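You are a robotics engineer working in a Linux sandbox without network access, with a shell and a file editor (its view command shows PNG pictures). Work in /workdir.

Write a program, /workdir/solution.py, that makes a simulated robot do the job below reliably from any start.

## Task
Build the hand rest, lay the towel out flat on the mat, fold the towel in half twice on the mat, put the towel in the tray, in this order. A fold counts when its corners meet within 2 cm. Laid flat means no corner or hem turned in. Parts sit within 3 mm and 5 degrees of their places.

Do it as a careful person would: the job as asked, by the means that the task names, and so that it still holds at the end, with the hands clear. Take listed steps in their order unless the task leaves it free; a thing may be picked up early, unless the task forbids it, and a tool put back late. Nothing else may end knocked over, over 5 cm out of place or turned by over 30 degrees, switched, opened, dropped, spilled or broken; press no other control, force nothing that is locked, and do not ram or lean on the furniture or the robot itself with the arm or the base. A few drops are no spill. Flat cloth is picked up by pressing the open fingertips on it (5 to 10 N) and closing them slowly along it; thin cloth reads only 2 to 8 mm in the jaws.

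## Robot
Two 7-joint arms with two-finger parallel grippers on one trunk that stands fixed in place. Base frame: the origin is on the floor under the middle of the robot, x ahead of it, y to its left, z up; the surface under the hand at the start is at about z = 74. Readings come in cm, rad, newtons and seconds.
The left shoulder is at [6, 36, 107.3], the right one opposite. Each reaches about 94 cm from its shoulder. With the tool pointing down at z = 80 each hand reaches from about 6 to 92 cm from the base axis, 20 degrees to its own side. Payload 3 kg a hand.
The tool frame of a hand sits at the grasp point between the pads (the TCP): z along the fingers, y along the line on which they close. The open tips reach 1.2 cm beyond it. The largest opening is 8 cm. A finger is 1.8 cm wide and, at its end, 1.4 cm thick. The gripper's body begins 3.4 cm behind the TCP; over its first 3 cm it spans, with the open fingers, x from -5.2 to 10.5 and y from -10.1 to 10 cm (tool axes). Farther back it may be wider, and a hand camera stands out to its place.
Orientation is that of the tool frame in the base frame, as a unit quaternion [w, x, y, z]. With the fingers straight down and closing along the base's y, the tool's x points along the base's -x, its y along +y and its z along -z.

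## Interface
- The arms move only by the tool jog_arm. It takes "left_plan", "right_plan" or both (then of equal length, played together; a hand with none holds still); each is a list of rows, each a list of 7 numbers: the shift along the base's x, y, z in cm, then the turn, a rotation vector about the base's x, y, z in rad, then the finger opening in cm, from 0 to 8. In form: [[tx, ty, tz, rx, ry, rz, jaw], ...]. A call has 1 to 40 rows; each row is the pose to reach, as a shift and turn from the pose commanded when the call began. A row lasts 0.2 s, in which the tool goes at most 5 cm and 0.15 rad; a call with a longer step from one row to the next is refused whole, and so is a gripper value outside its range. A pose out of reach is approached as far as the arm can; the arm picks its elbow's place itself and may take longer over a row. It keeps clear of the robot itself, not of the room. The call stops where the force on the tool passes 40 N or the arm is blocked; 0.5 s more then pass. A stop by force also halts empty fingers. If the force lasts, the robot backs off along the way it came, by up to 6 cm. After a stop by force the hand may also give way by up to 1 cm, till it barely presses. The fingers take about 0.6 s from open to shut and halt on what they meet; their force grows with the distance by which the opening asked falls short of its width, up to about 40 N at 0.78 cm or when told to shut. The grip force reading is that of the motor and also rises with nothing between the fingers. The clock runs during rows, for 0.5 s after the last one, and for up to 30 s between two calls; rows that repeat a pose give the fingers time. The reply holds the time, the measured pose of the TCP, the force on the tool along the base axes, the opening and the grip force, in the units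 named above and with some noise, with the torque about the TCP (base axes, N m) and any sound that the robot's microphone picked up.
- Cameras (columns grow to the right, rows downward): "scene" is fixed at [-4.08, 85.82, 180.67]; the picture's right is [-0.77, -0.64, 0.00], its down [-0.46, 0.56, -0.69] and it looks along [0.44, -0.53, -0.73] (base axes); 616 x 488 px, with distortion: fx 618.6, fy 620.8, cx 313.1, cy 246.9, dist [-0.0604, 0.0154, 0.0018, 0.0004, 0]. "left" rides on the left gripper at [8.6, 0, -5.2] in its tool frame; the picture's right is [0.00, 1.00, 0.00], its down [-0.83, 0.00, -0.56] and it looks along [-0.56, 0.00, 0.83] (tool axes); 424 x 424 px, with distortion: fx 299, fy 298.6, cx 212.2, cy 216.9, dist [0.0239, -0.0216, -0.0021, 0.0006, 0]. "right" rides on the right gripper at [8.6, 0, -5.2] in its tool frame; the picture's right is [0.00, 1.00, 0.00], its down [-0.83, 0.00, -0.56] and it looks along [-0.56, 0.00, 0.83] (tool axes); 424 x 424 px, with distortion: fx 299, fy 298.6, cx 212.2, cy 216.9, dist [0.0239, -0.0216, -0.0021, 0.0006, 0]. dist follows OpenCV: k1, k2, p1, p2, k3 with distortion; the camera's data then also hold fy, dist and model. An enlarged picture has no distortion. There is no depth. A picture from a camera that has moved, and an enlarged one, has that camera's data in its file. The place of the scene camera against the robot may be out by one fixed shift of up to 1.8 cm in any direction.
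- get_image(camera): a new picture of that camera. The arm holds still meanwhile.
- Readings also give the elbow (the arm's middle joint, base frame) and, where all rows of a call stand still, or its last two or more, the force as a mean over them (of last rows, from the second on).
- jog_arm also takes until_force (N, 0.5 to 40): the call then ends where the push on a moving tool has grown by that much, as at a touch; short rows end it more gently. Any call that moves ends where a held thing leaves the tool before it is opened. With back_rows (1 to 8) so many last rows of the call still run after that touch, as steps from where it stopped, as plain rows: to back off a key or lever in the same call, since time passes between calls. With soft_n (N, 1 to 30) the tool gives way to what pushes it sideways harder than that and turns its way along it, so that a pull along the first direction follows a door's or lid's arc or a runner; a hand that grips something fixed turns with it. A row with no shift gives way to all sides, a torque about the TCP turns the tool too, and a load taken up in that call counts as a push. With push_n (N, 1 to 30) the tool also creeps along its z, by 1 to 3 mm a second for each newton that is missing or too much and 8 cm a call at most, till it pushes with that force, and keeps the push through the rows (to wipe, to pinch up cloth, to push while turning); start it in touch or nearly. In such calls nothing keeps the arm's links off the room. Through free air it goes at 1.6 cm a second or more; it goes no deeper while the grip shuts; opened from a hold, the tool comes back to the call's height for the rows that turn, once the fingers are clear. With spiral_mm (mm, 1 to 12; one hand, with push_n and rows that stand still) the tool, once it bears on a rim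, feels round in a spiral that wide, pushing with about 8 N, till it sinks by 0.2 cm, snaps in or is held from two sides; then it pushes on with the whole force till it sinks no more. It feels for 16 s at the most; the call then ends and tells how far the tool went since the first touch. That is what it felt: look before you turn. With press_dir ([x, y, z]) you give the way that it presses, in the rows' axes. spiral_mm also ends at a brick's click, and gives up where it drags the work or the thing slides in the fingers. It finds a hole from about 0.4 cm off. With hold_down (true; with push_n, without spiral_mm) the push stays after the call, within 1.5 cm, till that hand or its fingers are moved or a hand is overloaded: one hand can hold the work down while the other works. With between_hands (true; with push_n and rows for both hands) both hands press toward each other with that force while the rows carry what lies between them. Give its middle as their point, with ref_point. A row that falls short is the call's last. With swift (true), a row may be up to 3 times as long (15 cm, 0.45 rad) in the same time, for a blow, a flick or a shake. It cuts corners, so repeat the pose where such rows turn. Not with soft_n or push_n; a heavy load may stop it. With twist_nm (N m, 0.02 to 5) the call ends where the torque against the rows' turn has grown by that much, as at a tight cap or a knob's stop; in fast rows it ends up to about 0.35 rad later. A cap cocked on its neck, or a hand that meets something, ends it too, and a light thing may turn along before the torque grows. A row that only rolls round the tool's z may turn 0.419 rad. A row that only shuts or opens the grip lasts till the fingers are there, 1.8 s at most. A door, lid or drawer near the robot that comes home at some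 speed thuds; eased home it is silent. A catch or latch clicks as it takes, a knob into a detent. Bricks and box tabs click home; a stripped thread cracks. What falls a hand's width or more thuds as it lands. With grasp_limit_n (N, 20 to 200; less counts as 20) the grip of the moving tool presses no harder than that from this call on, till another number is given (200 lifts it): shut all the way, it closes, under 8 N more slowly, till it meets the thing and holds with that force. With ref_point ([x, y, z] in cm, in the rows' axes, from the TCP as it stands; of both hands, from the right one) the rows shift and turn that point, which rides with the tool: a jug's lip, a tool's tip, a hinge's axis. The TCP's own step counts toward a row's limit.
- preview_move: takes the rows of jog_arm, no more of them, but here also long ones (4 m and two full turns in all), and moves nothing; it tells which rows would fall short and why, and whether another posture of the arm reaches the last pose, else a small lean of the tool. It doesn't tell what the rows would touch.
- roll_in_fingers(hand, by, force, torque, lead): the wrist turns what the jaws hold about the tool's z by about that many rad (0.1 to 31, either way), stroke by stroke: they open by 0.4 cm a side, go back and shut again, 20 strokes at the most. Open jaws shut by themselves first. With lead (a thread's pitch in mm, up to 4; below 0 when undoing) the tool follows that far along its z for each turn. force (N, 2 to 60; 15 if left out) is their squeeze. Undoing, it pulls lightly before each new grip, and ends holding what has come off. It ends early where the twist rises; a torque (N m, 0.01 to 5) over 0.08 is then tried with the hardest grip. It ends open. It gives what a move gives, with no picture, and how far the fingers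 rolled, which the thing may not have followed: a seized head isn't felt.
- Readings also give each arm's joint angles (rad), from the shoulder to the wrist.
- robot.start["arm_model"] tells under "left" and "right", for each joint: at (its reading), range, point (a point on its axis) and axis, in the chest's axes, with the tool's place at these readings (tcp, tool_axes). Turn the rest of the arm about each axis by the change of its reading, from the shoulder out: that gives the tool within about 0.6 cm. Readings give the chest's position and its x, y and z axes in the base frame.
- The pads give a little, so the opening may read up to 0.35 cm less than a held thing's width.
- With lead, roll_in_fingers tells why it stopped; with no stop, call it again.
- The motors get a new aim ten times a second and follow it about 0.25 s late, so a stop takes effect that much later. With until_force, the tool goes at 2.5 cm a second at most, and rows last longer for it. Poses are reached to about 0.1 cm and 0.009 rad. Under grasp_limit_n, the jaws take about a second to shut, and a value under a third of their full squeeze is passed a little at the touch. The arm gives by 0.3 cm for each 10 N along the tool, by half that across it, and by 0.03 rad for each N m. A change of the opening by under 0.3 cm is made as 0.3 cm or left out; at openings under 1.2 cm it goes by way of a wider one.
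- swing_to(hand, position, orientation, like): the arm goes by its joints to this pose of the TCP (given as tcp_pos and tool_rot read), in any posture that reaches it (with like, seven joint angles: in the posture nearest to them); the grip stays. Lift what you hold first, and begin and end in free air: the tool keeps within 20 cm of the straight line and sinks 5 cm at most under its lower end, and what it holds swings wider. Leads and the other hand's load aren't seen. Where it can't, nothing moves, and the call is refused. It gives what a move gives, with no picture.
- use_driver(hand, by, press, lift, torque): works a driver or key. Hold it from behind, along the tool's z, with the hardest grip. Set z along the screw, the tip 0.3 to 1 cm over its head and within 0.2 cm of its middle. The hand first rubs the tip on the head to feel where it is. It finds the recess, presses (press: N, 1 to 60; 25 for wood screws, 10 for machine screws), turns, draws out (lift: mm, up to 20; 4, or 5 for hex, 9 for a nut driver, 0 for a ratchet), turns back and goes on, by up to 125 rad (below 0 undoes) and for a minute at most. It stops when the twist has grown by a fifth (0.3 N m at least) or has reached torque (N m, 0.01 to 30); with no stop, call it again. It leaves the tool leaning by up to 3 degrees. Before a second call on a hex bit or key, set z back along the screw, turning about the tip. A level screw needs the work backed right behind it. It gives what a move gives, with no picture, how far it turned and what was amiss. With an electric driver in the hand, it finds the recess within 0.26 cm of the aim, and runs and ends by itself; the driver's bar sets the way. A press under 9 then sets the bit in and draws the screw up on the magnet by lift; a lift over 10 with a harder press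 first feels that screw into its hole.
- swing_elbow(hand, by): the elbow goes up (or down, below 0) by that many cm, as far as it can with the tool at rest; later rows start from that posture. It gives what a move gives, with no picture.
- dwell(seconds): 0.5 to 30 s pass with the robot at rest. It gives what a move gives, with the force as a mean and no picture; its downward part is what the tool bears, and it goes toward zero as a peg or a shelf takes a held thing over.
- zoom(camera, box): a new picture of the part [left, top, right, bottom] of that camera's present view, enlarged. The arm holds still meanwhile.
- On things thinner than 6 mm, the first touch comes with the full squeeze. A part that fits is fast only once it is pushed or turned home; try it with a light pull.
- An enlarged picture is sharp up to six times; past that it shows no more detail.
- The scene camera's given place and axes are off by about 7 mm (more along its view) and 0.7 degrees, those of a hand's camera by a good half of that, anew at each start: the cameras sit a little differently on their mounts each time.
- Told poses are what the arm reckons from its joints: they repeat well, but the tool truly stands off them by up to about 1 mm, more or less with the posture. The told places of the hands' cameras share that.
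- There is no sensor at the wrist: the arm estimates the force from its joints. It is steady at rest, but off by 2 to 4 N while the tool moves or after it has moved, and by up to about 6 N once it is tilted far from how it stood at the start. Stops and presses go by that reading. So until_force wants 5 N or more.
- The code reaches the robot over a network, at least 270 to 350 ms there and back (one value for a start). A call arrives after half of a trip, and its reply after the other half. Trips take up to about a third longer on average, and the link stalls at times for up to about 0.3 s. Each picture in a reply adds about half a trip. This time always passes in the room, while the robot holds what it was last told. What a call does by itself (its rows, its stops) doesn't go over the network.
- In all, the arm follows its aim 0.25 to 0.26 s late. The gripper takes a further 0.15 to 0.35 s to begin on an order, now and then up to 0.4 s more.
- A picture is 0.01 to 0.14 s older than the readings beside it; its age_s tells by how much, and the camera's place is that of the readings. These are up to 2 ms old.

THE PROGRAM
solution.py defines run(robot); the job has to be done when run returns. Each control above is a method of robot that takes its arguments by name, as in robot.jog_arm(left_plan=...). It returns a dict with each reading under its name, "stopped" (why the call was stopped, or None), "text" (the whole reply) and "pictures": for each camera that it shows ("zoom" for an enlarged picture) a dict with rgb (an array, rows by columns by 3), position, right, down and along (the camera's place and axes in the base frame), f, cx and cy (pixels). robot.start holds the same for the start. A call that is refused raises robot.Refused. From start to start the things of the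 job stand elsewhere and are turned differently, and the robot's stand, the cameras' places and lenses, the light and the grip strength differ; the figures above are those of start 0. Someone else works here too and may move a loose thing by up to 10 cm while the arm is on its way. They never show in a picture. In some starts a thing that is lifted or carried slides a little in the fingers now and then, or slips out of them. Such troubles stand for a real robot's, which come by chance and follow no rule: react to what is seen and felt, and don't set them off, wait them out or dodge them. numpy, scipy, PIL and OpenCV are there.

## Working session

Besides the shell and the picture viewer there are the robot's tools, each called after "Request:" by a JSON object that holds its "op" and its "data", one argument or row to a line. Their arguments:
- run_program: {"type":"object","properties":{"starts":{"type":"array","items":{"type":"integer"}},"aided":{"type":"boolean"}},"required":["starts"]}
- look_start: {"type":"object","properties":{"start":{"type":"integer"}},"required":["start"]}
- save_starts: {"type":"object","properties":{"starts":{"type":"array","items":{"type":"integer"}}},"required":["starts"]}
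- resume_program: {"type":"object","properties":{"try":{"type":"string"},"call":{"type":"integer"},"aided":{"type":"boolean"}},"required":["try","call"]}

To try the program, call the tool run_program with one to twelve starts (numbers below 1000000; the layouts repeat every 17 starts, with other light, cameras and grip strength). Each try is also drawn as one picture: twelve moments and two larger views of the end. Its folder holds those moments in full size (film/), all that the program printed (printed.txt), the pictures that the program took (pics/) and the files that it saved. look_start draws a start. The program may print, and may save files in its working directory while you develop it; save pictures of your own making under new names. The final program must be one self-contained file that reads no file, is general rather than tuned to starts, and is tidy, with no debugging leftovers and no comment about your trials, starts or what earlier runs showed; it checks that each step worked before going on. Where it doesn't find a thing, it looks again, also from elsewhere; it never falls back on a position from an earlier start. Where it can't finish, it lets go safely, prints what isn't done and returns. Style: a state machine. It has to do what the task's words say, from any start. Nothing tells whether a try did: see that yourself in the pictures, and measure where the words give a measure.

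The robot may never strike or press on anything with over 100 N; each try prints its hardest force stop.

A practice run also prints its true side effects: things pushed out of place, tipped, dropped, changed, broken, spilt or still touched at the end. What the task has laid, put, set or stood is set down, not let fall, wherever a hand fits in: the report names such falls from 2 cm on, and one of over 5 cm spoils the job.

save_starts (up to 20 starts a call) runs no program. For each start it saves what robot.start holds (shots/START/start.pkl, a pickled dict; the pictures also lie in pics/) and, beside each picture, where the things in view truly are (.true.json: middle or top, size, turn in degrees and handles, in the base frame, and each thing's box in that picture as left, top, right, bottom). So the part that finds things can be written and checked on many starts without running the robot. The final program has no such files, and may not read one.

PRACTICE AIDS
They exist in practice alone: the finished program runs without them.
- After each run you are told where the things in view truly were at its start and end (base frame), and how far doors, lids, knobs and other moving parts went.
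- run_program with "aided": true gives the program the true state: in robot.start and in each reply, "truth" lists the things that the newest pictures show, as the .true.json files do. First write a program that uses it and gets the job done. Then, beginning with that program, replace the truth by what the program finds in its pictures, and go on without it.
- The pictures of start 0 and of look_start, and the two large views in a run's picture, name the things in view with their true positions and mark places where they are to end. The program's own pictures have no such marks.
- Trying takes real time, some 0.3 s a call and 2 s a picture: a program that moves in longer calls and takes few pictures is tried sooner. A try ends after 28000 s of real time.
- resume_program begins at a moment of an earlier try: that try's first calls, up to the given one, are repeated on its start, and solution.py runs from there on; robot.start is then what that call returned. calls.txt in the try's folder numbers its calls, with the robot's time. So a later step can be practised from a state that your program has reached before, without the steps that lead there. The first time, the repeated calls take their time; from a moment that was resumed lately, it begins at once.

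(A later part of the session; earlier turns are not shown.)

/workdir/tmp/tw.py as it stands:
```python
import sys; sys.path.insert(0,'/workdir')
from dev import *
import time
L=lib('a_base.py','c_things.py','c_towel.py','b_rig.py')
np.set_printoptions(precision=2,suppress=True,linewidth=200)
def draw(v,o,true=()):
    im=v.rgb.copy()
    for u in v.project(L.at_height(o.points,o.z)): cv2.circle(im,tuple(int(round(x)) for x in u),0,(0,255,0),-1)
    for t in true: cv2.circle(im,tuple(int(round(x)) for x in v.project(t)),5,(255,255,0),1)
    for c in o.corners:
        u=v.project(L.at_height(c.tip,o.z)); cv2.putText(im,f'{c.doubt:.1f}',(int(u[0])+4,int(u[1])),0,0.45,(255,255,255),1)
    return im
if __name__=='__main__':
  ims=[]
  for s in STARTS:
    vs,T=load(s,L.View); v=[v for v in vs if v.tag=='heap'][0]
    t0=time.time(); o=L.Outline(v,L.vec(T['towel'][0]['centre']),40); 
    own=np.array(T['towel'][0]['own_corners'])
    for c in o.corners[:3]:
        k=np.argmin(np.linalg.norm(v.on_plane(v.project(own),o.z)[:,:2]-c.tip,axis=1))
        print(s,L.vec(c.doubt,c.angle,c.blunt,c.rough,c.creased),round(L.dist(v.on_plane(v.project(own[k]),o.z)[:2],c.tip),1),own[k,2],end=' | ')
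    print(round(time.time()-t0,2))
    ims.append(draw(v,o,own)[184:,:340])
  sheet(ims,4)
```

```bash
cd /workdir && cat src/e_towel.py exp/harness.py exp/t_all.py
```

```text
# ---------------------------------------------------------------- the towel

@dataclass(frozen=True)
class Pinch:
    """A way to pinch cloth up: the outer finger sweeps the edge towards the inner one, which stays put."""
    opening: float
    outside: float
    dip: float
    force: float
    bulk: float
    least: float


ONE_LAYER = Pinch(opening=3.0, outside=0.3, dip=0.0, force=7, bulk=0.6, least=0.12)
TWO_LAYERS = Pinch(opening=4.5, outside=0.4, dip=0.9, force=7, bulk=1.6, least=0.68)
PACKET = Pinch(opening=6.5, outside=0.5, dip=1.6, force=6, bulk=2.5, least=1.05)
BUNCH = Pinch(opening=5.0, outside=2.5, dip=0.0, force=7, bulk=5.0, least=0.12)
# A fold's arc: the share of the way, the height as a share of the way's length, and the hand's lean.
ARC = ((0.04, 0.075, 0), (0.2, 0.265, 0), (0.4, 0.42, 0.1), (0.55, 0.435, 0.2), (0.8, 0.245, 0.4),
       (0.95, 0.075, 0.5), (1, 0, 0.5))


def wrist_margin(hand, xy, yaw):
    """How much further the wrist could turn either way, with the upright tool at that place and yaw."""
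    return 2.6 - abs(wrap(yaw - bearing(xy[:2] - SHOULDER[hand][:2]) + 0.8 * SIDE[hand]))


def triangulate(corners):
    """The tip of a corner seen from two places, with its height."""
    def tips(z):
        return np.array([c.view.on_plane(c.view.project(at_height(c.tip, MAT_TOP + LAYER)), z) for c in corners])

    heights = np.arange(MAT_TOP + LAYER, TABLE + 6, 0.1)
    return tips(min(heights, key=lambda z: dist(*tips(z)) ** 2 + 0.02 * (z - heights[0]) ** 2))[-1]


class Folder:
    """The states that spread the towel, fold it and put it in the tray."""

    def __init__(self, bench):
        self.bench, self.rig = bench, bench.rig
        self.tray = None
        self.towel = None
        self.holding = {}
        self.trails = 0
        self.lays = 0
        self.setbacks = 0

    # ---- what is where

    def obstacles(self):
        """Points of the leaflet behind the mat and of the tray's rim."""
        leaflet = place(box((20,), np.arange(-24, 30), np.arange(0, 27)), self.bench.mat)
        leaflet[:, 0] += 0.55 * (leaflet[:, 2] - TABLE)
        edge = np.linspace(-10, 10, 21)
        rim = np.vstack([box(edge, (-10, 10), (TRAY.height,)), box((-10, 10), edge, (TRAY.height,))])
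        return np.vstack([leaflet, place(rim, self.tray)])

    def look_down(self, hand, xy, height=41):
        """A picture from over a place, or from as near to that as the arm comes."""
        self.rig.rise(hand, CRUISE + 5)
        eye = vec(min(xy[0], self.bench.mat[0] + 6), xy[1], TABLE + height)
        self.rig.go(hand, *camera_pose(eye, 0.0, 0.1 + math.atan2(xy[0] - eye[0], height)), 8.0)
        return self.rig.look(hand)

    def find_tray(self):
        self.bench.park("left")
        grid = Grid(self.bench.mat[:2] + (-30, -60), self.bench.mat[:2] + (30, 10), 0.5)
        views = []
        for x, y in ((-7, -31), (-3, -22), (-10, -38)):
            views.append(self.look_down("right", self.bench.on_mat(x, y), 36))
            pose = find(views, TRAY, grid)
            if pose is not None:
                pose = fit(views, TRAY, vec(pose[:2], TABLE, pose[3]))[0]
                self.tray = vec(pose[:3], wrap(pose[3], math.pi / 2))
                self.note("found", TRAY, self.tray, "")
                return
        raise Setback("the tray is not to be seen")

    def overview(self, hand):
        """The towel's outline, looked for where it last was and then all over the table."""
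        spots = [self.towel] + [self.bench.on_mat(x, y) for x, y in ((0, 0), (12, -30), (0, 22), (-8, -28))]
        for spot in spots:
            try:
                outline = Outline(self.look_down(hand, spot), spot, 40)
            except Setback:
                continue
            if dist(outline.middle, spot[:2]) > 7 or outline.hidden.any():
                outline = Outline(self.look_down(hand, outline.middle, 43), outline.middle, 40)
            self.towel = outline.middle
            self.note("outline", outline, None, "")
            return outline
        raise Setback("the towel is not to be seen")

    # ---- handling

    def aim(self, hand, edge, inward, pinch, swings=(0.0,)):
        """The cost, closing direction and yaw of the best way for a hand to pinch an edge; None if there is none."""
        options, obstacles = [], self.obstacles()
        for swing, face in product(swings, (1, -1)):
            along = heading(bearing(inward) + swing)
            yaw = bearing(along) + face * SIDE[hand] * math.pi / 2
            pose = vec(edge[:2] + along * (pinch.opening / 2 - pinch.outside), MAT_TOP + 1.4, yaw)
            margin = wrist_margin(hand, pose, yaw)
            if margin > 0.05 and STRETCH[0] - 0.5 < stretch(hand, pose[:3], tool_rot(yaw)) < STRETCH[1] - 0.5:
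                if hand_clearance(pose, pinch.opening, obstacles) > 0:
                    options.append((abs(swing) + 0.9 * (face < 0) + max(0.0, 0.3 - margin), along, yaw))
        return min(options, key=lambda option: option[0], default=None)

    def aim_at(self, hand, corner):
        return self.aim(hand, corner.tip, corner.inward, ONE_LAYER, (0.0, -0.35, 0.35, -0.7, 0.7))

    def pinch(self, hand, edge, inward, yaw, pinch):
        """Presses the open fingertips on the cloth and closes them slowly along it."""
        rig, inward3 = self.rig, vec(inward, 0)
        inner = vec(edge[:2], MAT_TOP + pinch.dip) + inward3 * (pinch.opening - pinch.outside)

        def pose(opening):
            opening = max(opening, pinch.bulk)
            roll = leaning(-inward, min(0.3, math.asin(pinch.dip / (opening + 1.4))))
            return inner + roll @ (UP * TIP - inward3 * opening / 2), roll @ tool_rot(yaw)

        pos, rot = pose(pinch.opening)
        raised = max(edge[2] - MAT_TOP, 0.4)
        rig.rise(hand, pos[2] + raised + 8)
        rig.travel(3.0, **{hand: [(pos + UP * (raised + 8), rot, pinch.opening), (pos + UP * (raised + 3),)]})
        if dist(rig.pos(hand)[:2], pos[:2]) > 0.5:
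            raise Setback(f"the {hand} arm falls short")
        if not rig.follow({hand: [(pos - 2 * UP, rot)]}, 0.4, until_force=6):
            raise Setback("the fingers found nothing to press on")
        for _ in range(5):
            opening = min(rig.width(hand), pinch.opening)
            pos, rot = pose(opening)
            steps = [opening] * 3 + list(np.arange(opening - 0.35, 1.19, -0.35)) + [0.0] * 3
            rows = [vec(pose(step)[0] - pos, rotvec(pose(step)[1] @ rot.T), step) for step in steps]
            if not rig.jog({hand: rows}, push_n=pinch.force, press_dir=[0, 0, -1]):
                break
        self.holding[hand] = bearing(inward) - yaw
        rig.grip(hand, 0.0)
        rig.go(hand, rig.pos(hand) + UP * 1.5 + inward3 * 0.2, step=1.0)
        self.note("pinched", None, rig.pos(hand), (hand, rig.width(hand), rig.squeeze(hand)))
        if rig.width(hand) < pinch.least:
            raise Setback("the pinch did not take the cloth")

    def pinch_corner(self, hand, corner):
        """Looks at a corner from close by and pinches it."""
        rig = self.rig
        _, inward, yaw = self.aim_at(hand, corner)
        rig.rise(hand, CRUISE)
        rig.go(hand, vec(corner.tip + inward, CRUISE), tool_rot(yaw), ONE_LAYER.opening)
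        again = Outline(rig.look(hand), corner.tip, 9).corner_near(corner.tip, 3.0)
        if again is None:
            raise Setback("the corner is not where it was")
        tip = triangulate([corner, again])
        self.note("corner", again, tip, hand)
        self.pinch(hand, tip, inward, yaw, ONE_LAYER)

    def carry(self, step, **ways):
        """Moves hands that hold the towel."""
        stopped = self.rig.follow(ways, step)
        if stopped or any(self.rig.width(hand) < 0.08 for hand in self.holding):
            raise Setback(stopped or "the towel has slipped out")

    def let_go(self, opening=4.0, away=(0, 0)):
        """Opens the fingers slowly, so that the pinched edge springs back, and lifts them off."""
        rig, ways = self.rig, {}
        for hand in self.holding:
            pos = rig.pos(hand)
            ways[hand] = [(None, None, jaw) for jaw in (*np.linspace(1.2, opening, 4), opening)]
            ways[hand] += [(pos + vec(away, 2),), (pos + vec(away, 12),)]
        self.holding = {}
        if ways:
            rig.travel(3.0, **ways)

    # ---- spreading

    def begin(self):
        self.bench.calibrate("right")
        self.find_tray()
        self.towel = self.bench.on_mat(16, -28)
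        return self.look_over

    def look_over(self):
        """Sees how the towel lies, and chooses what brings it nearer to lying flat."""
        self.bench.park("left")
        outline = self.overview("right")
        if lies_flat(outline) and self.well_placed(outline):
            return partial(self.fold_once, outline)
        pair = self.best_pair(outline) if self.lays < 4 else None
        if pair:
            return partial(self.take_pair, *pair)
        self.lays = 0
        return partial(self.lift, outline, lambda corner: corner.doubt)

    def well_placed(self, outline):
        tips = place(at_height([c.tip for c in outline.quad()], TABLE), invert(self.bench.mat))
        return np.all(np.abs(tips[:, :2]) < (MAT.length / 2, MAT.width / 2)) and tips[:, 0].max() < 15.3

    def best_pair(self, outline):
        """The left and right corner that most likely end one edge of the towel, if the hands can take them."""
        options = []
        for left, right in product([c for c in outline.corners if c.doubt < 2.2], repeat=2):
            gap = left.tip - right.tip
            if 25 < np.linalg.norm(gap) < 31 and abs(wrap(bearing(gap) - math.pi / 2)) < 1.1:
                aims = self.aim_at("left", left), self.aim_at("right", right)
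                if None not in aims:
                    cost = left.doubt + right.doubt + 0.3 * (aims[0][0] + aims[1][0])
                    cost += 0.3 * min(outline.stray(left.tip, right.tip), 4) + 0.3 * abs(np.linalg.norm(gap) - TOWEL)
                    options.append((cost, left, right))
        cost, *pair = min(options, key=lambda option: option[0], default=(math.inf,))
        return pair if cost < 4.8 else None

    def lift(self, outline, doubt):
        """Pinches the likeliest corner with the nearer hand, or else the middle of the heap."""
        options = []
        for hand, corner in product(HANDS, outline.corners):
            aim = self.aim_at(hand, corner)
            if aim and SIDE[hand] * (corner.tip[1] - self.bench.mat[1]) > -18:
                options.append((doubt(corner) + 0.2 * aim[0] + dist(corner.tip, SHOULDER[hand][:2]) / 100, hand, corner))
        _, hand, corner = min(options, key=lambda option: option[0], default=(0, None, None))
        if corner is not None and self.setbacks % 3 < 2:
            self.bench.park(OTHER[hand])
            self.pinch_corner(hand, corner)
        else:
            hand = min(HANDS, key=lambda h: dist(outline.middle, SHOULDER[h][:2]))
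            spots = [p + (outline.middle - p) * share for p in outline.points[::15] for share in (0.3, 0.6, 1.0)]
            aims = [(spot, self.aim(hand, spot, vec(0, 1), BUNCH, (0.0, -0.8, 0.8, 1.6))) for spot in spots]
            spot, aim = max((a for a in aims if a[1]), key=lambda a: outline.depth(a[0]), default=(None, None))
            if aim is None:
                raise Setback("the towel is out of reach")
            self.bench.park(OTHER[hand])
            self.pinch(hand, vec(spot, TABLE + 7), *aim[1:], BUNCH)
        return partial(self.trail, hand)

    def trail(self, hand):
        """Lets the towel hang from one hand and draws it down across the mat, which lays other corners bare."""
        rig, side, on_mat = self.rig, SIDE[hand], self.bench.on_mat
        top, pos = TABLE + 43, rig.pos(hand)
        start, end = on_mat(10, -10 * side, top), on_mat(-17, 17 * side, TABLE + 6.5)
        lane = unit((end - start)[:2])
        rot = leaning(lane, 0.5) @ tool_rot(side * (-0.77, -2.34, 0.6)[self.trails % 3])
        self.note("trail", None, None, (hand, self.trails % 3))
        self.trails += 1
        over = vec(min(pos[0], start[0] - 4), pos[1], top)
        self.carry(3.0, **{hand: [(vec(pos[:2], max(pos[2], CRUISE + 4)),), (over, rot), (start,)]})
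        self.towel = on_mat(0, 0)
        self.carry(2.0, **{hand: [(start,)] * 4 + [(start + vec(lane * 7, -5),), (end,)]})
        return partial(self.regrasp, hand)

    def regrasp(self, hand):
        """With one corner in hand, takes a neighbouring one; with any other point, changes to a corner."""
        rig, free = self.rig, OTHER[hand]
        held = rig.pos(hand)[:2]
        outline = Outline(self.look_down(free, self.bench.on_mat(2, -4 * SIDE[hand])), self.towel, 40)
        length = np.linalg.norm(outline.points - held, axis=1).max()
        self.note("outline", outline, held, length)
        if length < 33:
            self.bench.park(free)
            self.carry(2.0, **{hand: [(vec(held, TABLE + 5), tool_rot(rig.yaw(hand)))]})
            self.let_go()
            self.bench.park(hand)
            return partial(self.lift, self.overview(free), lambda c: 0.5 * c.doubt - 0.25 * dist(c.tip, held))
        options = [c for c in outline.corners if 22 < dist(c.tip, held) < 30 and c.doubt < 2.2
                   and SIDE[hand] * (held - c.tip)[1] > 6 and self.aim_at(free, c)]
        if not options:
            self.bench.park(free)
            return partial(self.trail, hand)
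        self.pinch_corner(free, options[0])
        return partial(self.lay_out, np.sign(across(unit(rig.pos("left") - rig.pos("right"))[:2]) @ options[0].inward))

    def take_pair(self, left, right):
        self.bench.park("right")
        self.pinch_corner("left", left)
        self.pinch_corner("right", right)
        return partial(self.lay_out, np.sign(across(left.tip - right.tip) @ (left.inward + right.inward)))

    def lay_out(self, way):
        """Hangs the towel between the hands and draws it onto the mat, away from the robot (1) or towards it."""
        rig, on_mat = self.rig, self.bench.on_mat
        self.lays += 1
        gap = (rig.pos("left") - rig.pos("right"))[:2]
        middle = (rig.pos("left") + rig.pos("right")) / 2
        half = min(np.linalg.norm(gap) / 2, 12.5)
        start = on_mat(-1.2 - 18.5 * way, 0, TABLE + 31.5)
        ways = {}
        for hand in HANDS:
            side = SIDE[hand]
            yaws = [bearing(vec(-way, -side)) - self.holding[hand] + extra for extra in (0, math.pi)]
            last = next((yaw for yaw in yaws if wrist_margin(hand, on_mat(0, 13 * side), yaw) > 0.25), yaws[1])
            yaws = np.linspace(rig.yaw(hand), split_rot(hand, tool_rot(last))[0], 9)
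            angles = np.linspace(bearing(gap), math.pi / 2, 9)
            path = np.linspace(vec(middle[:2], CRUISE - 5), vec(0.7 * start[:2] + 0.3 * middle[:2], start[2] + 2), 9)
            ways[hand] = [(at + side * half * vec(heading(angle), 0), tool_rot(yaw))
                          for at, angle, yaw in zip(path, angles, yaws)] + [(start + vec(0, side * half, 0),)]
        self.carry(3.0, **ways)
        taut = rig.follow({h: [(start + vec(0, SIDE[h] * 13.3, 0),)] for h in HANDS}, 0.2, until_force=6)
        half = dist(rig.pos("left"), rig.pos("right")) / 2 - (0.4 if taut else 0.0)
        self.note("lay", None, vec(way, half, rig.width("left"), rig.width("right")), taut is not None)
        path = ((-18.5, 31.5), (-18.5, 30), (-11, 26), (9, 5), (13.2, 3.5))
        self.carry(2.0, **{h: [(on_mat(-1.2 + x * way, SIDE[h] * half, TABLE + z),) for x, z in path] for h in HANDS})
        self.towel = on_mat(-1, 0)
        self.let_go()
        return self.look_over

    # ---- folding

    def fold_over(self, goals, along):
        """Takes the pinched edge in an arc to where it is to lie, and lets go."""
        ways = {}
        for hand, goal in goals.items():
            start, yaw = self.rig.pos(hand), self.rig.yaw(hand)
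            ways[hand] = [(start + (goal - start) * share + UP * height * dist(start, goal),
                           leaning(along, lean) @ tool_rot(yaw)) for share, height, lean in ARC]
        self.carry(2.0, **ways)
        self.let_go(3.5, 2 * along)

    def fold_once(self, outline):
        """Lays the far edge on the near one, with both hands."""
        near_right, far_right, far_left, near_left = (corner.tip for corner in outline.quad())
        hem = unit(far_left - far_right)
        along, goals = across(hem), {}
        self.bench.park("right")
        for hand, far, near in (("left", far_left, near_left), ("right", far_right, near_right)):
            inset = -SIDE[hand] * 1.6 * hem
            self.pinch(hand, vec(far + inset, MAT_TOP), along, bearing(along) + SIDE[hand] * math.pi / 2, ONE_LAYER)
            goals[hand] = vec(near + inset - 2.0 * along, MAT_TOP + 3.1)
        self.fold_over(goals, along)
        self.towel = (3 * (near_left + near_right) + far_left + far_right) / 8
        return self.check_once

    def check_once(self):
        self.bench.park("left")
        outline = self.overview("right")
        corners = outline.quad()
        if corners is None or np.abs(sides(corners) - (15.0, TOWEL, 15.0, TOWEL)).max() > 1.5:
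            raise Setback("the first fold is not true")
        return partial(self.fold_twice, outline)

    def fold_twice(self, outline):
        """Lays the left end on the right one."""
        near_right, far_right, far_left, near_left = (corner.tip for corner in outline.quad())
        left, right = (near_left + far_left) / 2, (near_right + far_right) / 2
        along = unit(right - left)
        self.bench.park("right")
        self.pinch("left", vec(left, MAT_TOP + LAYER), along, bearing(along) + math.pi / 2, TWO_LAYERS)
        self.fold_over({"left": vec(right - 3.0 * along, MAT_TOP + 4.4)}, along)
        self.towel = (3 * right + left) / 4
        return self.check_twice

    def check_twice(self):
        self.bench.park("left")
        outline = self.overview("right")
        return None

    def recover(self):
        rig = self.rig
        self.setbacks += 1
        held = [hand for hand in self.holding if rig.width(hand) > 0.08]
        if held and rig.pos(held[0])[2] > TABLE + 8:
            middle = np.mean([rig.pos(hand) for hand in self.holding], 0)
            shift = self.bench.on_mat(-4, 0, TABLE + 8) - middle
            rig.follow({hand: [(rig.pos(hand) + shift, tool_rot(rig.yaw(hand)))] for hand in self.holding}, 2.0)
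            self.towel = self.bench.on_mat(0, 0)
        self.let_go()
        for hand in HANDS:
            self.bench.park(hand)
            rig.unwind(hand)
        return self.look_over if self.towel is not None else self.begin

    def note(self, *a):
        pass


import json,time
class Dev:
    def __init__(self,rig):
        np.set_printoptions(precision=2,suppress=True,linewidth=250)
        self.LOG=open('log.txt','w'); self.n=0; self.rig=rig; self.shots=[]; self.t0=time.time(); self.state=''
        call=rig.call
        def counted(name,**k):
            r=call(name,**k); self.n+=1
            if r.get('stopped') and 'as much as was asked' not in r['stopped']: self.log('   STOP',self.n,r['stopped'][:110])
            for line in r.get('text','').split('\n'):
                if 'out of reach' in line: self.log('   SHORT',self.n,line[:4],line[55:200])
            if name in('get_image','zoom'):
                h=k['camera']
                self.shots.append(dict(n=self.n,state=self.state,hand=h,width=rig.width(h) if h in HANDS else 0,mount=list(rig.mount.get(h,np.zeros(6))),cast=[float(x) for x in rig.cast.get(h,USUAL_CAST)],truth=r.get('truth'),read={k:v for k,v in rig.read.items() if 'tcp_pos' in k or 'tool_rot' in k or 'width' in k}))
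                json.dump(self.shots,open('shots.json','w'))
            return r
        rig.call=counted
    def log(self,*a): print(*a,file=self.LOG,flush=True)
    def note(self,tag,kind,pose,x):
        tr=''; rig=self.rig
        if kind is not None and tag!='grip' and rig.read.get('truth'):
            ts=[t for t in rig.read['truth'] if 'centre' in t and t['name'].endswith('foot' if kind is FRAME else kind.name.split()[-1])]
            if ts:
                t=min(ts,key=lambda t:dist(t['centre'][:2],pose[:2]))
                tr=f"err {pose[:3]-vec(t['centre'][:2],t['foot_top_z'][0])} {math.degrees(wrap(pose[3]-math.radians(t['yaw']),math.pi))*(kind is not LEG):.1f} tilt {t['tilt']}"
        self.log(' ',self.n,tag,kind.name if kind else '',pose,x if not isinstance(x,float) else round(x,2),tr)
    def towel(self):
        t=[t for t in self.rig.read.get('truth') or [] if t['name']=='towel']
        return t[0] if t else None
    def tnote(self,tag,thing,pose,x):
        t=self.towel(); own=np.array(t['own_corners']) if t else None
        def err(c): return round(float(np.linalg.norm(c.view.on_plane(c.view.project(own),74.63)[:,:2]-c.tip,axis=1).min()),1) if t else None
        if tag=='outline':
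            q=thing.quad()
            self.log(' ',self.n,'outline area',round(thing.area),'open',t and t['lies_open'],'len',x and round(x,1),'sides',q and sides(q),
                ' '.join(f"(d{c.doubt:.1f} e{err(c)}"+(f" r{dist(c.tip,pose):.0f})" if pose is not None else ")") for c in thing.corners[:5]))
            if t and (t['lies_open']>0.9 or 'check' in self.state): self.log('      own',own.tolist())
        elif tag=='corner':
            e=(pose-own)[np.argmin(np.linalg.norm(own-pose,axis=1))] if t else None
            self.log(' ',self.n,'corner',x,pose,'doubt',round(thing.doubt,1),'err',e)
        else: self.note(tag,thing,pose if pose is not None else '',x)
def drive(D,job,state,limit,steps):
    rig=D.rig
    while state and job.setbacks<limit and steps:
        steps-=1; D.state=getattr(state,'func',state).__name__
        D.log(D.state,D.n,rig.read['time_s'])
        try: state=state()
        except Setback as e:
            D.log('SETBACK',D.n,e); print('SETBACK',D.n,str(e)[:60]); state=job.recover
    print('end',state and 'UNFINISHED',D.n,rig.read['time_s'],round(time.time()-D.t0))
def run(robot):
    bench=Bench(robot); rig=bench.rig; D=Dev(rig); b=Builder(bench); b.note=D.note
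    bench.spot_mat(); bench.calibrate('left'); D.log('mat',bench.mat,rig.mount['left'])
    drive(D,b,b.survey,5,36)
    f=Folder(bench); f.note=D.tnote; f.trails=int(abs(robot.start['left_tcp_pos'][0])*100)%3
    drive(D,f,f.begin,5,28)
```

```bash
cd /workdir && cat src/d_rest.py
```

```text
# ---------------------------------------------------------------- the workplace

class Bench:
    """What the two jobs share: the robot, the mat that it goes by, and the idle arm's place."""

    def __init__(self, robot):
        self.rig = Rig(robot)
        self.mat = None

    def on_mat(self, x, y, z=MAT_TOP):
        """The point that lies so far ahead and to the left of the mat's middle."""
        return at_height(place(vec(x, y, 0), self.mat), z)

    def resting(self, pose):
        """The pose as it is, or set exactly on the table or the mat if it is about that low and level."""
        if pose[2] > TABLE + 0.7 or abs(pose[4]) > 0.06:
            return pose
        on_mat = np.abs(place(pose[:3], invert(self.mat))[:2]).max() < MAT.width / 2
        return vec(pose[:2], MAT_TOP if on_mat else TABLE, pose[3], 0)

    def parked(self, hand):
        side = SIDE[hand]
        return vec(33, side * max(52, side * self.mat[1] + 50), 110), tool_rot(), 8.0

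    def park(self, hand):
        """Gets an arm out of the other one's way."""
        if dist(self.rig.pos(hand), self.parked(hand)[0]) > 3:
            self.rig.rise(hand, 98)
            self.rig.go(hand, *self.parked(hand))

    def spot_mat(self):
        """Where the mat lies, roughly, by its colour in all three cameras."""
        grid = Grid((20, -50), (90, 50), 1.0)
        views = [self.rig.look(hand) for hand in HANDS]
        views.append(View(self.rig.call("get_image", camera="scene")["pictures"]["scene"]))
        seen = np.fmax.reduce([view.sample(at_height(grid.xy, MAT_TOP), "salmon") for view in views]) > 0.5
        seen = ndimage.binary_opening(seen, iterations=2)
        middle = np.median(grid.xy[seen], 0) if seen.sum() > 100 else (self.rig.pos("left") + self.rig.pos("right"))[:2] / 2
        self.mat = vec(middle, TABLE, 0)

    def calibrate(self, hand):
        """Measures the mat, and with it how the hand's camera really sits and tints."""
        rig, side = self.rig, SIDE[hand]
        self.park(OTHER[hand])
        rig.mount[hand], rig.cast[hand] = np.zeros(6), USUAL_CAST
        views = [rig.look_at(hand, self.on_mat(-2, 3 * side), 44)]
        guesses = search(views, MAT, Grid(self.mat[:2] - 40, self.mat[:2] + 40, 1.0))
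        if not guesses:
            raise Setback("the mat is not to be seen")
        self.mat = vec(guesses[0][:3], wrap(guesses[0][3], math.pi / 2))
        rig.cast[hand] += np.median(views[0].chroma[views[0].mask("salmon") > 0], 0) - COLOURS["salmon"]
        views[0].sort(rig.cast[hand])
        for x, y, far, yaw, tilt in ((0, 0, 42, 0.9, 0.3), (-12, 10, 22, 0.6, 0.6), (-12, -8, 22, -1.4, 0.6),
                                     (0, 0, 42, -1.9, 0.3)):
            views.append(rig.look_at(hand, self.on_mat(x, y * side), far, yaw * side, tilt))
        rig.mount[hand], self.mat, miss = calibrate(views, self.mat)
        if miss > 0.1:
            raise Setback("the pictures of the mat disagree")


# ---------------------------------------------------------------- the hand rest

# The heights over a part's bottom at which it can be held, the best first.
GRASP_HEIGHTS = {LEG: (4.0,), FALLEN_LEG: (1.5, 2.0), CRADLE: (2.0, 3.0), CUSHION: (2.4, 3.2)}
CRUISE = TABLE + 17
SURVEY = ((0, 4, 0.0, 0.3), (-6, 30, 1.1, 0.55), (16, 32, 0.3, 0.45), (14, 30, -1.5, 0.55), (-7, 30, -1.5, 0.55))


def sits_at(kind, pose, seat):
    """Whether both ends of a part are down in its place."""
    ends = box((-kind.length / 2, kind.length / 2), (0,), (0,))
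    seat = vec(seat[:3], pose[3] + wrap(seat[3] - pose[3], math.pi))
    off = place(ends, pose) - place(ends, seat)
    return np.abs(off[:, :2]).max() < 0.45 and np.abs(off[:, 2]).max() < 0.5


class Builder:
    """The states that put the hand rest together, with the left hand."""

    hand = "left"

    def __init__(self, bench):
        self.bench, self.rig = bench, bench.rig
        self.foot = None
        self.parts = []
        self.capped = False
        self.framed = False
        self.held = None
        self.pitch = 0.0
        self.setbacks = 0

    # ---- what is where

    def obstacles(self, but=None):
        return np.vstack([top_points(kind, pose) for kind, pose in self.parts if pose is not but])

    def survey(self):
        """Finds every part anew, and so sees what the last step did and which comes next."""
        rig, bench = self.rig, self.bench
        bench.park(OTHER[self.hand])
        rig.rise(self.hand, CRUISE + 5)
        shift = (self.setbacks + 1) % 3 - 1
        views = [rig.look_at(self.hand, bench.on_mat(x + 3 * shift, y - 4 * shift), 38, yaw - 0.2 * shift, tilt)
                 for x, y, yaw, tilt in SURVEY]
        grid = Grid(bench.mat[:2] + (-20, -22), bench.mat[:2] + (34, 46), 0.4)

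        def found(kind, *seats, hints=()):
            pose = find(views, kind, grid, [TABLE] + [TABLE + seat[2] for seat in seats], hints)
            if pose is None:
                raise Setback(f"the {kind.name} is not to be seen")
            self.note("found", kind, pose, "")
            return bench.resting(pose)

        cushion = found(CUSHION, CUSHION_SEAT)
        self.framed = self.framed or self.capped and find(views, FRAME, grid, least=0.7) is not None
        cradle = None if self.framed else found(CRADLE, CRADLE_SEAT)
        top = cushion if self.framed else cradle
        raised = top[2] > TABLE + 5
        foot = found(FRAME if self.framed or raised else FOOT, hints=[vec(top[:2], TABLE, top[3])] * int(raised))
        self.foot = vec(foot[:2], TABLE, wrap(foot[3] + math.pi / 2, math.pi) - math.pi / 2)
        self.framed = self.framed or sits_at(CRADLE, cradle, compose(self.foot, CRADLE_SEAT))
        self.parts = [(FRAME if self.framed or raised else FOOT, self.foot), (CUSHION, cushion)]
        if self.framed:
            if sits_at(CUSHION, cushion, compose(self.foot, CUSHION_SEAT)):
                return None
            return partial(self.set_cushion if self.staged(cushion) else self.stage, CUSHION, cushion)
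        self.parts.append((CRADLE, cradle))
        legs = [] if raised else find_legs(views, grid)[:2]
        fallen = None if raised or len(legs) == 2 else find_fallen_leg(views, grid, legs)
        self.parts += [(LEG, leg) for leg in legs] + [(FALLEN_LEG, fallen)] * (fallen is not None)
        for k, p in self.parts[3:]: self.note("found", k, p, "")
        return self.choose(cushion, cradle, legs, fallen)

    def staged(self, pose):
        return pose[1] < self.bench.mat[1] + 7 and pose[2] < TABLE + 0.8 and abs(pose[4]) < 0.05

    def choose(self, cushion, cradle, legs, fallen):
        """The long parts go onto the mat first: beside the foot, the hand could not get at them later."""
        waiting = [(kind, pose) for kind, pose in ((CUSHION, cushion), (CRADLE, cradle)) if not self.staged(pose)]
        if waiting and fallen is None:
            return partial(self.stage, *max(waiting, key=lambda part: part[1][2] - 0.2 * part[1][1]))
        seats = [compose(self.foot, seat) for seat in LEG_SEATS]
        loose = [leg for leg in legs if all(dist(leg[:3], seat[:3]) > 0.7 for seat in seats)]
        free = [k for k in (0, 1) if all(dist(leg[:3], seats[k][:3]) > 0.7 for leg in legs)]
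        if not free:
            return partial(self.set_cradle, CRADLE, cradle)
        if fallen is not None and (not loose or fallen[2] > TABLE + 0.6 or waiting):
            return partial(self.raise_leg, FALLEN_LEG, fallen)
        if not loose:
            raise Setback("a leg is not to be seen")
        leg = min(loose, key=lambda pose: dist(pose[:2], self.foot[:2]))
        peg = max(free, key=lambda k: min((dist(seats[k][:2], p[:2]) for p in loose if p is not leg), default=0))
        return partial(self.set_leg, leg, LEG_SEATS[peg])

    def measure(self, kind, pose):
        """Looks at a thing from close by; a setback if it is no longer there."""
        rig, hand = self.rig, self.hand
        rig.rise(hand, CRUISE)
        middle = pose[:3] + UP * min(kind.height, 3.0)
        around = place(box((-kind.length / 2 - 2, kind.length / 2 + 2), (-kind.width / 2 - 2, kind.width / 2 + 2),
                           (0, kind.height + 1)), pose)
        if kind is LEG:
            views, free = [rig.look_at(hand, middle, 22, yaw, 0.7, around) for yaw in (0.5, -1.0)], range(3)
        elif kind is FALLEN_LEG:
            views, free = [rig.look_at(hand, middle, 22, yaw, 0.5, around) for yaw in (0.8, -0.5, -1.8)], range(5)
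        else:
            views, free = [rig.look_at(hand, middle, 26, -2.0 if self.staged(vec(pose, 0)) else 0.0, 0.0, around)], (0, 1, 3)
        guesses = [pose] + [compose(pose, vec(-0.8, 0, 0, math.pi))] * (kind is FALLEN_LEG)
        found, support = max((fit(views, kind, guess, free) for guess in guesses), key=lambda f: f[1])
        self.note("measure", kind, found, support)
        if support < (0.35 if kind is FALLEN_LEG else 0.55):
            raise Setback(f"the {kind.name} is not where it was")
        return self.bench.resting(found)

    # ---- handling

    def grasp_for(self, kind, pose, obstacles):
        """The hand's pose and opening for a part: as central, deep and wide as the things around it allow."""
        if kind is LEG:
            yaws = np.arange(-1.5, 0.8, 0.25)
            outward = bearing(pose[:3] - SHOULDER[self.hand])
            ways = [(0.0, yaw) for yaw in yaws if not self.pitch or abs(yaw - outward) < 0.55]
        else:
            shifts = (-0.4, -1.6, 0.8) if kind is FALLEN_LEG else (0, -1.5, 1.5, -3, 3, -5, 5)
            ways = [(shift, wrap(pose[3] + 0.85, math.pi) - 0.85) for shift in shifts]

        options = []
        for (shift, yaw), height, left, right in product(ways, GRASP_HEIGHTS[kind], (0.9, 0.3), (0.9, 0.3)):
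            grasp = vec(place(vec(shift, 0, height), pose) + vec(across(heading(yaw)), 0) * (left - right) / 2, yaw)
            opening = kind.width + left + right
            room = min(hand_clearance(grasp, opening, obstacles), 0.6)
            options.append((0.25 * abs(shift) + 0.3 * abs(yaw) + height - left - right - 5 * room, grasp, opening))
        return min(options, key=lambda option: option[0])[1:]

    def shut_on(self, kind):
        opening = self.rig.jaw[self.hand]
        self.rig.grip(self.hand, 0.0)
        self.note("grip", kind, np.zeros(3), self.rig.width(self.hand))
        if not kind.width - 0.7 < self.rig.width(self.hand) < kind.width + 0.3:
            self.rig.grip(self.hand, opening)
            raise Setback(f"the {kind.name} is not between the fingers")

    def take(self, kind, seen):
        """Picks a loose part up; a leg close to the shoulder with the wrist leaning away from it."""
        rig, hand = self.rig, self.hand
        pose = self.measure(kind, seen)
        self.pitch = -0.45 if kind is LEG and dist(pose[:2], SHOULDER[hand][:2]) < 32 else 0.0
        grasp, opening = self.grasp_for(kind, pose, self.obstacles(seen))
        rig.go(hand, vec(grasp[:2], max(CRUISE - 3, grasp[2] + 7)), tool_rot(grasp[3], self.pitch), opening)
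        rig.settle(hand, grasp[:3] + 4.5 * UP, tool_rot(grasp[3], self.pitch))
        again, support = fit([rig.look(hand)], kind, pose)
        self.note("again", kind, again, support)
        if support < 0.25 or abs(place(again[:3], invert(grasp))[1]) > (opening - kind.width) / 2:
            raise Setback(f"the {kind.name} has been moved")
        if rig.follow({hand: [(grasp[:3],)]}, 0.5, until_force=8):
            if kind is not FALLEN_LEG or rig.pos(hand)[2] > grasp[2] + 1.2:
                raise Setback(f"the fingers met something on the way to the {kind.name}")
            rig.go(hand, rig.pos(hand) + 0.3 * UP)
        self.shut_on(kind)
        grip = compose(invert(rig.pose(hand)), pose)
        self.held = kind, vec(grip[0], 0, grip[2], math.pi * round(grip[3] / math.pi)) * (1 if kind is not LEG else vec(0, 0, 1, 0))
        self.parts = [part for part in self.parts if part[1] is not seen]

    def carry(self, target, above):
        """Takes the held part to so far above a pose, low but clear of what lies on the way. Returns the hand's goal."""
        rig, hand = self.rig, self.hand
        kind, grip = self.held
        start, goal, obstacles = rig.pose(hand), compose(target, invert(grip)), self.obstacles()
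        goal[3] = split_rot(hand, tool_rot(goal[3]))[0]
        count = 2 + int(max(dist(start[:2], goal[:2]), 12 * abs(goal[3] - start[3])) / 1.5)
        way = np.linspace(start, goal, count)
        for pose in way:
            local = np.abs(place(obstacles, invert(compose(pose, grip))))
            near = (local[:, 0] < kind.length / 2 + 1.0) & (local[:, 1] < kind.width / 2 + 1.0)
            pose[2] = max(MAT_TOP + 0.4, obstacles[near, 2].max(initial=0) + 0.7) - grip[2]
            while hand_clearance(pose, kind.width, obstacles) < 0.5:
                pose[2] += 0.5
        way[0, 2], way[-1, 2] = max(way[0, 2], start[2] + 0.4), goal[2] + above
        levels = np.maximum(way[1:, 2], way[:-1, 2])
        stations = [(vec(pose[:2], z), tool_rot(pose[3], self.pitch)) for k, z in enumerate(levels) for pose in way[k:k + 2]]
        rig.travel(2.0, **{hand: [s for k, s in enumerate(stations) if k == 0 or dist(s[0], stations[k - 1][0]) + dist(s[1], stations[k - 1][1]) > 0]})
        if rig.width(hand) < kind.width - 0.8:
            raise Setback(f"the {kind.name} has slipped out")
        return goal

    def release(self):
        self.rig.grip(self.hand, self.held[0].width + 1.4)
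        self.held = None
        self.rig.go(self.hand, self.rig.pos(self.hand) + UP * 6, step=2.0)

    def free_spot(self, spots, length, width):
        """Of the given poses, the first around which so much room is free, or else the roomiest."""
        obstacles = self.obstacles()

        def room(spot):
            return min((np.abs(place(obstacles, invert(spot))[:, :2]) - (length / 2, width / 2)).max(1).min(), 4.0)

        return max(spots, key=room)

    def put_aside(self):
        """Sets the held part down where there is room."""
        kind, on_mat = self.held[0], self.bench.on_mat
        if kind in (LEG, FALLEN_LEG):
            spots = [vec(on_mat(x, y), 0) for x in (-7, -2, -11) for y in (26, 20, 32, 14)]
            spot = self.free_spot(spots, 20, 16)
        else:
            spots = [vec(on_mat(x, y), -math.pi / 2) for y in (-2, -6, 2) for x in (4, -7, 9, -12)]
            spot = self.free_spot(spots, kind.length, kind.width)
        goal = self.carry(spot, 0.8)
        self.rig.lower(self.hand, goal[2] - 1.5)
        self.release()

    def seat(self, kind, target, depth):
        """Lowers the held part into its place, feeling for it if it stands on a rim."""
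        rig, hand = self.rig, self.hand
        goal = self.carry(target, depth + 1.0)
        rig.settle(hand, goal[:3] + (depth + 0.8) * UP, tool_rot(goal[3], self.pitch))
        touched = rig.lower(hand, goal[2] - 0.8, 7.0)
        self.note("touch", None, rig.pose(hand) - goal, touched)
        if touched and rig.pos(hand)[2] > goal[2] + depth * 0.45:
            rig.jog({hand: [np.zeros(7)] * 3}, push_n=10, spiral_mm=4, press_dir=[0, 0, -1])
            self.note("spiral", None, rig.pose(hand) - goal, rig.read["stopped"])
        if not touched or abs(rig.pos(hand)[2] - goal[2]) > depth * 0.5:
            raise Setback(f"the {kind.name} does not go into its place")

    # ---- the steps

    def stage(self, kind, pose):
        self.take(kind, pose)
        self.put_aside()
        return self.survey

    def set_leg(self, leg, seat):
        foot = self.measure(FOOT, self.foot)
        self.take(LEG, leg)
        self.seat(LEG, vec(compose(foot, seat)[:3], 0), 1.4)
        self.release()
        return self.survey

    def set_cradle(self, kind, pose):
        """Puts the cradle on the pins, and slides the frame away from the mat, where the hands need room."""
        rig, hand = self.rig, self.hand
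        foot = self.measure(FOOT, self.foot)[:4]
        self.take(kind, pose)
        self.seat(kind, compose(foot, CRADLE_SEAT + vec(0, 0, 0, self.held[1][3])), 1.2)
        self.capped = True
        aside = vec(self.bench.on_mat(9, 38, TABLE + 0.1), -2.9)
        way = [compose(pose, compose(invert(foot), rig.pose(hand))) for pose in np.linspace(foot, aside, 21)[1:]]
        rig.travel(1.0, **{hand: [(pose[:3], tool_rot(pose[3])) for pose in way]})
        self.release()
        return self.survey

    def set_cushion(self, kind, pose):
        foot = self.measure(FRAME, self.foot)
        self.take(kind, pose)
        self.seat(kind, compose(foot, CUSHION_SEAT + vec(0, 0, 0, self.held[1][3])), 0.8)
        self.release()
        return self.survey

    def raise_leg(self, kind, seen):
        """Stands a fallen leg up. It first has to lie in the open, with its pin away from the robot."""
        rig, hand = self.rig, self.hand
        room = np.abs(place(self.obstacles(seen), invert(seen[:4]))[:, :2] - (2, 0)) - (10, 11)
        if abs(wrap(seen[3])) > 0.5 or seen[2] > TABLE + 0.6 or room.max(1).min() < 0:
            return self.stage(kind, seen)
        pose = self.measure(kind, seen)
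        if abs(wrap(pose[3])) > 0.6:
            return self.stage(kind, seen)
        lean, up = 0.87, 3.3
        lying, upright = tool_rot(pose[3], -lean), tool_rot(pose[3], math.pi / 2 - lean)
        grasp = place(vec(up - 2.9, 0, 1.6), pose[:4])
        rig.travel(3.0, **{hand: [(grasp + 10 * UP, lying, 4.8), (grasp + 2 * UP,)]})
        if rig.follow({hand: [(grasp,)]}, 0.4, until_force=8):
            rig.go(hand, rig.pos(hand) + 0.3 * UP)
        self.shut_on(kind)
        rig.travel(2.0, **{hand: [(grasp + 3.5 * UP,), (grasp + 4.5 * UP, upright)]})
        touched = rig.lower(hand, pose[2] + up - 0.8)
        self.note("stand", None, rig.pos(hand), touched)
        rig.travel(**{hand: [(None, None, 3.0), (None, None, 3.4), (None, None, 5.5), (None,), (None,)]})
        rig.go(hand, rig.pos(hand) - 8 * upright[:, 2], step=2.0)
        return self.survey

    def recover(self):
        rig, hand = self.rig, self.hand
        self.setbacks += 1
        if self.held and rig.width(hand) > self.held[0].width - 0.8:
            rig.go(hand, rig.pos(hand) + UP * 2, step=1.0)
            self.put_aside()
        self.held = None
        self.bench.park(hand)
        rig.unwind(hand)
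        return self.survey

    def note(self, *a):
        pass
```

```bash
cd /workdir && cat exp/p2.py lg.sh tmp/ov.py && sed -n 1,75p src/c_things.py && ls runs | tail -20
```

```text
import os
def setup(robot,mat):
    bench=Bench(robot); bench.mat=vec(mat,74,0); rig=bench.rig; D=Dev(rig); f=Folder(bench); f.tray=vec(bench.on_mat(-7,-32,74),0); f.towel=bench.on_mat(0,0)
    return bench,rig,D,f
def own(D): return np.array(D.towel()['own_corners'])
def run(robot):
    bench,rig,D,f=setup(robot,(53.5,-2.6))
    k=int(os.getcwd().split('/')[-1][:3]) if os.getcwd().split('/')[-1][:3].isdigit() else 0
    t=robot.start['time_s']; part=0 if t<720.5 else 1 if t<723.6 else 2
    print(os.getcwd(),t,part,time.strftime('%X'))
    V=[[(3,.3,0,7),(3,.3,.35,7)],[(3.5,.3,.4,7),(3.5,-.8,0,8)],[(4,.3,.4,7),(3,.3,0,10)]][part]
    f.look_down('right',f.towel)
    for h in HANDS:
        bench.park(OTHER[h])
        for rep in range(2):
          for site in ('corner','hem'):
            for v in V:
                C=own(D); m=C.mean(0)[:2]; s=SIDE[h]
                way=1 if rep==0 else -1
                i=np.argmax((C[:,:2]-m)@vec(way,s)); j=np.argmax((C[:,:2]-m)@vec(way,-s)); c=C[i]
                if site=='corner': inw=unit(m-c[:2]); p=c[:2]-0.2*inw
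                else: e=unit((C[j]-c)[:2]); inw=across(e)*np.sign(across(e)@(m-c[:2])); p=c[:2]+1.6*e-0.1*inw
                yaw=bearing(inw)+s*math.pi/2*(1 if site=='corner' or way>0 else -1)
                P=Pinch(*v,0.6,0.12)
                try: f.pinch(h,vec(p,74.6),inw,yaw,P); ok=1
                except Setback as e: ok=0
                w0,g=rig.width(h),rig.squeeze(h); a=rig.pos(h)
                rig.follow({h:[(a+vec(inw*1.5,5),)]},2.0); rig.look(h); rel=own(D)[i]-rig.pos(h); w1=rig.width(h)
                rig.follow({h:[(a+vec(0,0,0.3),tool_rot(yaw))]},2.0); f.let_go(); rig.look(h)
                print(h[0],site[0],v,'w',w0,w1,'g',round(g),'tip',np.round([rel[:2]@inw,rel[2]],1),'after',np.round((own(D)[i]-c)[:2]@inw,1),own(D)[i][2])
    print(time.strftime('%X'))
#!/bin/bash
# lg.sh RUN_startS [from-regex]
sed -n "/^${2:-begin}/,\$p" /workdir/runs/$1/log.txt | cut -c1-${3:-190}
import sys; sys.path.insert(0,'/workdir'); sys.path.insert(0,'/workdir/tmp')
from tw import *
# ov.py cols size run... : all overview pictures of the towel phase
cols=int(sys.argv[1]); size=int(sys.argv[2]); ims=[]
for run in sys.argv[3:]:
    run,*rng=run.split(':'); lo,hi=map(int,(rng+['0','9999'][len(rng):]))
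    for s in shots(L,run):
        if s['state'] in('look_over','regrasp','check_once','check_twice','check_tray') and lo<=s['n']<=hi and s['width']>7 :
            v=s.view(); t=[t for t in s['truth'] or [] if t['name']=='towel']
            try: im=draw(v,L.Outline(v,v.on_plane(v.c,74.6),40),np.array(t[0]['own_corners']) if t else ())
            except L.Setback: im=v.rgb.copy()
            im=cv2.resize(im[:370,22:392],(size,size),interpolation=cv2.INTER_AREA)
            cv2.putText(im,f"{run[9:]}:{s['n']} {s['state'][:7]}",(3,14),0,0.5,(255,255,0),1); ims.append(im)
sheet(ims,cols)
# ---------------------------------------------------------------- finding rigid things

def ring(length, width, radius, z):
    """The outline of a rectangle with round corners."""
    angles = np.linspace(0, math.pi / 2, 7)
    corner = np.c_[length / 2 - radius + radius * np.cos(angles), width / 2 - radius + radius * np.sin(angles)]
    return at_height(np.vstack([corner * s for s in ((1, 1), (-1, 1), (-1, -1), (1, -1))]), z)


def slab(length, width, radius, low, high):
    return np.vstack([ring(length, width, radius, low), ring(length, width, radius, high)])


def turned(*profile):
    """The convex pieces of a round thing, from its (height, radius) profile."""
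    rings = [ring(2 * r, 2 * r, r, z) for z, r in profile]
    return [np.vstack(pair) for pair in zip(rings, rings[1:])]


@dataclass(eq=False)
class Kind:
    name: str
    colours: tuple
    length: float
    width: float
    height: float
    solids: list


MAT = Kind("mat", ("salmon",), 36.0, 35.0, 0.2, [slab(36.0, 35.0, 2.0, 0.1, 0.2)])
TRAY = Kind("tray", ("teal",), 20.5, 20.5, 2.2, [np.vstack([ring(19.9, 19.9, 1.5, 0), ring(20.5, 20.5, 1.8, 2.2)])])
FOOT = Kind("foot", ("wood", "brass"), 20.0, 7.5, 1.4, [slab(20.0, 7.5, 0.2, 0, 1.4)])
CRADLE = Kind("cradle", ("wood", "brass"), 20.0, 5.6, 2.6, [slab(20.0, 5.6, 0.3, 0, 2.6)])
CUSHION = Kind("cushion", ("pink",), 18.6, 4.4, 3.0,
               [np.vstack([slab(18.6, 4.4, 0.6, 0.3, 2.5), slab(17.8, 3.6, 0.3, 0, 3.0)])])
LEG = Kind("leg", ("brass",), 2.6, 2.6, 5.0,
           turned((0, 1.3), (0.9, 1.1), (4.0, 1.1), (4.5, 1.3), (5.0, 1.3)) + turned((5.0, 0.45), (6.2, 0.4)))
FALLEN_LEG = Kind("fallen leg", ("brass",), 6.2, 2.6, 2.6,
                  [(solid - vec(0, 0, 2.9)) @ turn([0, -math.pi / 2, 0]) + vec(0, 0, 1.3) for solid in LEG.solids])
MAT_TOP = TABLE + MAT.height

# Where the parts belong, seen from the foot.
LEG_SEATS = [vec(side * 6.8, 0, FOOT.height, 0) for side in (-1, 1)]
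CRADLE_SEAT = vec(0, 0, FOOT.height + LEG.height, 0)
CUSHION_SEAT = CRADLE_SEAT + vec(0, 0, 1.8, 0)
FRAME = Kind("frame", ("wood", "brass"), 20.0, 5.6, CRADLE_SEAT[2] + CRADLE.height,
             FOOT.solids + [place(CRADLE.solids[0], CRADLE_SEAT)])


def silhouette(view, kind, pose):
    """Points of the thing that make its outline in the picture, and the outward directions there."""
    pixels = [view.project(place(solid, pose)).astype(np.float32) for solid in kind.solids]
    hulls = [cv2.convexHull(p, returnPoints=False)[:, 0] for p in pixels]
    points, normals = [], []
    for k, (solid, hull) in enumerate(zip(kind.solids, hulls)):
        corners = solid[np.append(hull, hull[0])]
        run = np.append(0, np.cumsum(np.linalg.norm(np.diff(corners, axis=0), axis=1)))
        along = np.arange(0.1, run[-1], max(0.25, run[-1] / 200))
        own = np.stack([np.interp(along, run, c) for c in corners.T], -1)
        side = np.diff(view.project(place(corners, pose)), axis=0)[np.searchsorted(run, along) - 1]
        out = unit(np.c_[side[:, 1], -side[:, 0]])
        outside = view.project(place(own, pose)) + out
        keep = np.ones(len(own), bool)
        for other in set(range(len(hulls))) - {k}:
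            keep &= [cv2.pointPolygonTest(pixels[other][hulls[other]], tuple(p), False) < 0 for p in outside]
        points.append(own[keep])
        normals.append(out[keep])
    return np.vstack(points), np.vstack(normals)


class Edges:
    """Where the thing's colour really ends in one picture, within reach of the outline of a guessed pose."""

    def __init__(self, view, kind, pose, reach):
        points, normals = silhouette(view, kind, pose)
020_start11
020_start13
020_start14
020_start2
020_start5
020_start7
021_start0
021_start11
021_start13
021_start5
022_start0
022_start11
022_start2
023_start2
024_start0
024_start11
024_start2
024_start6
025_start11
026_start11
```

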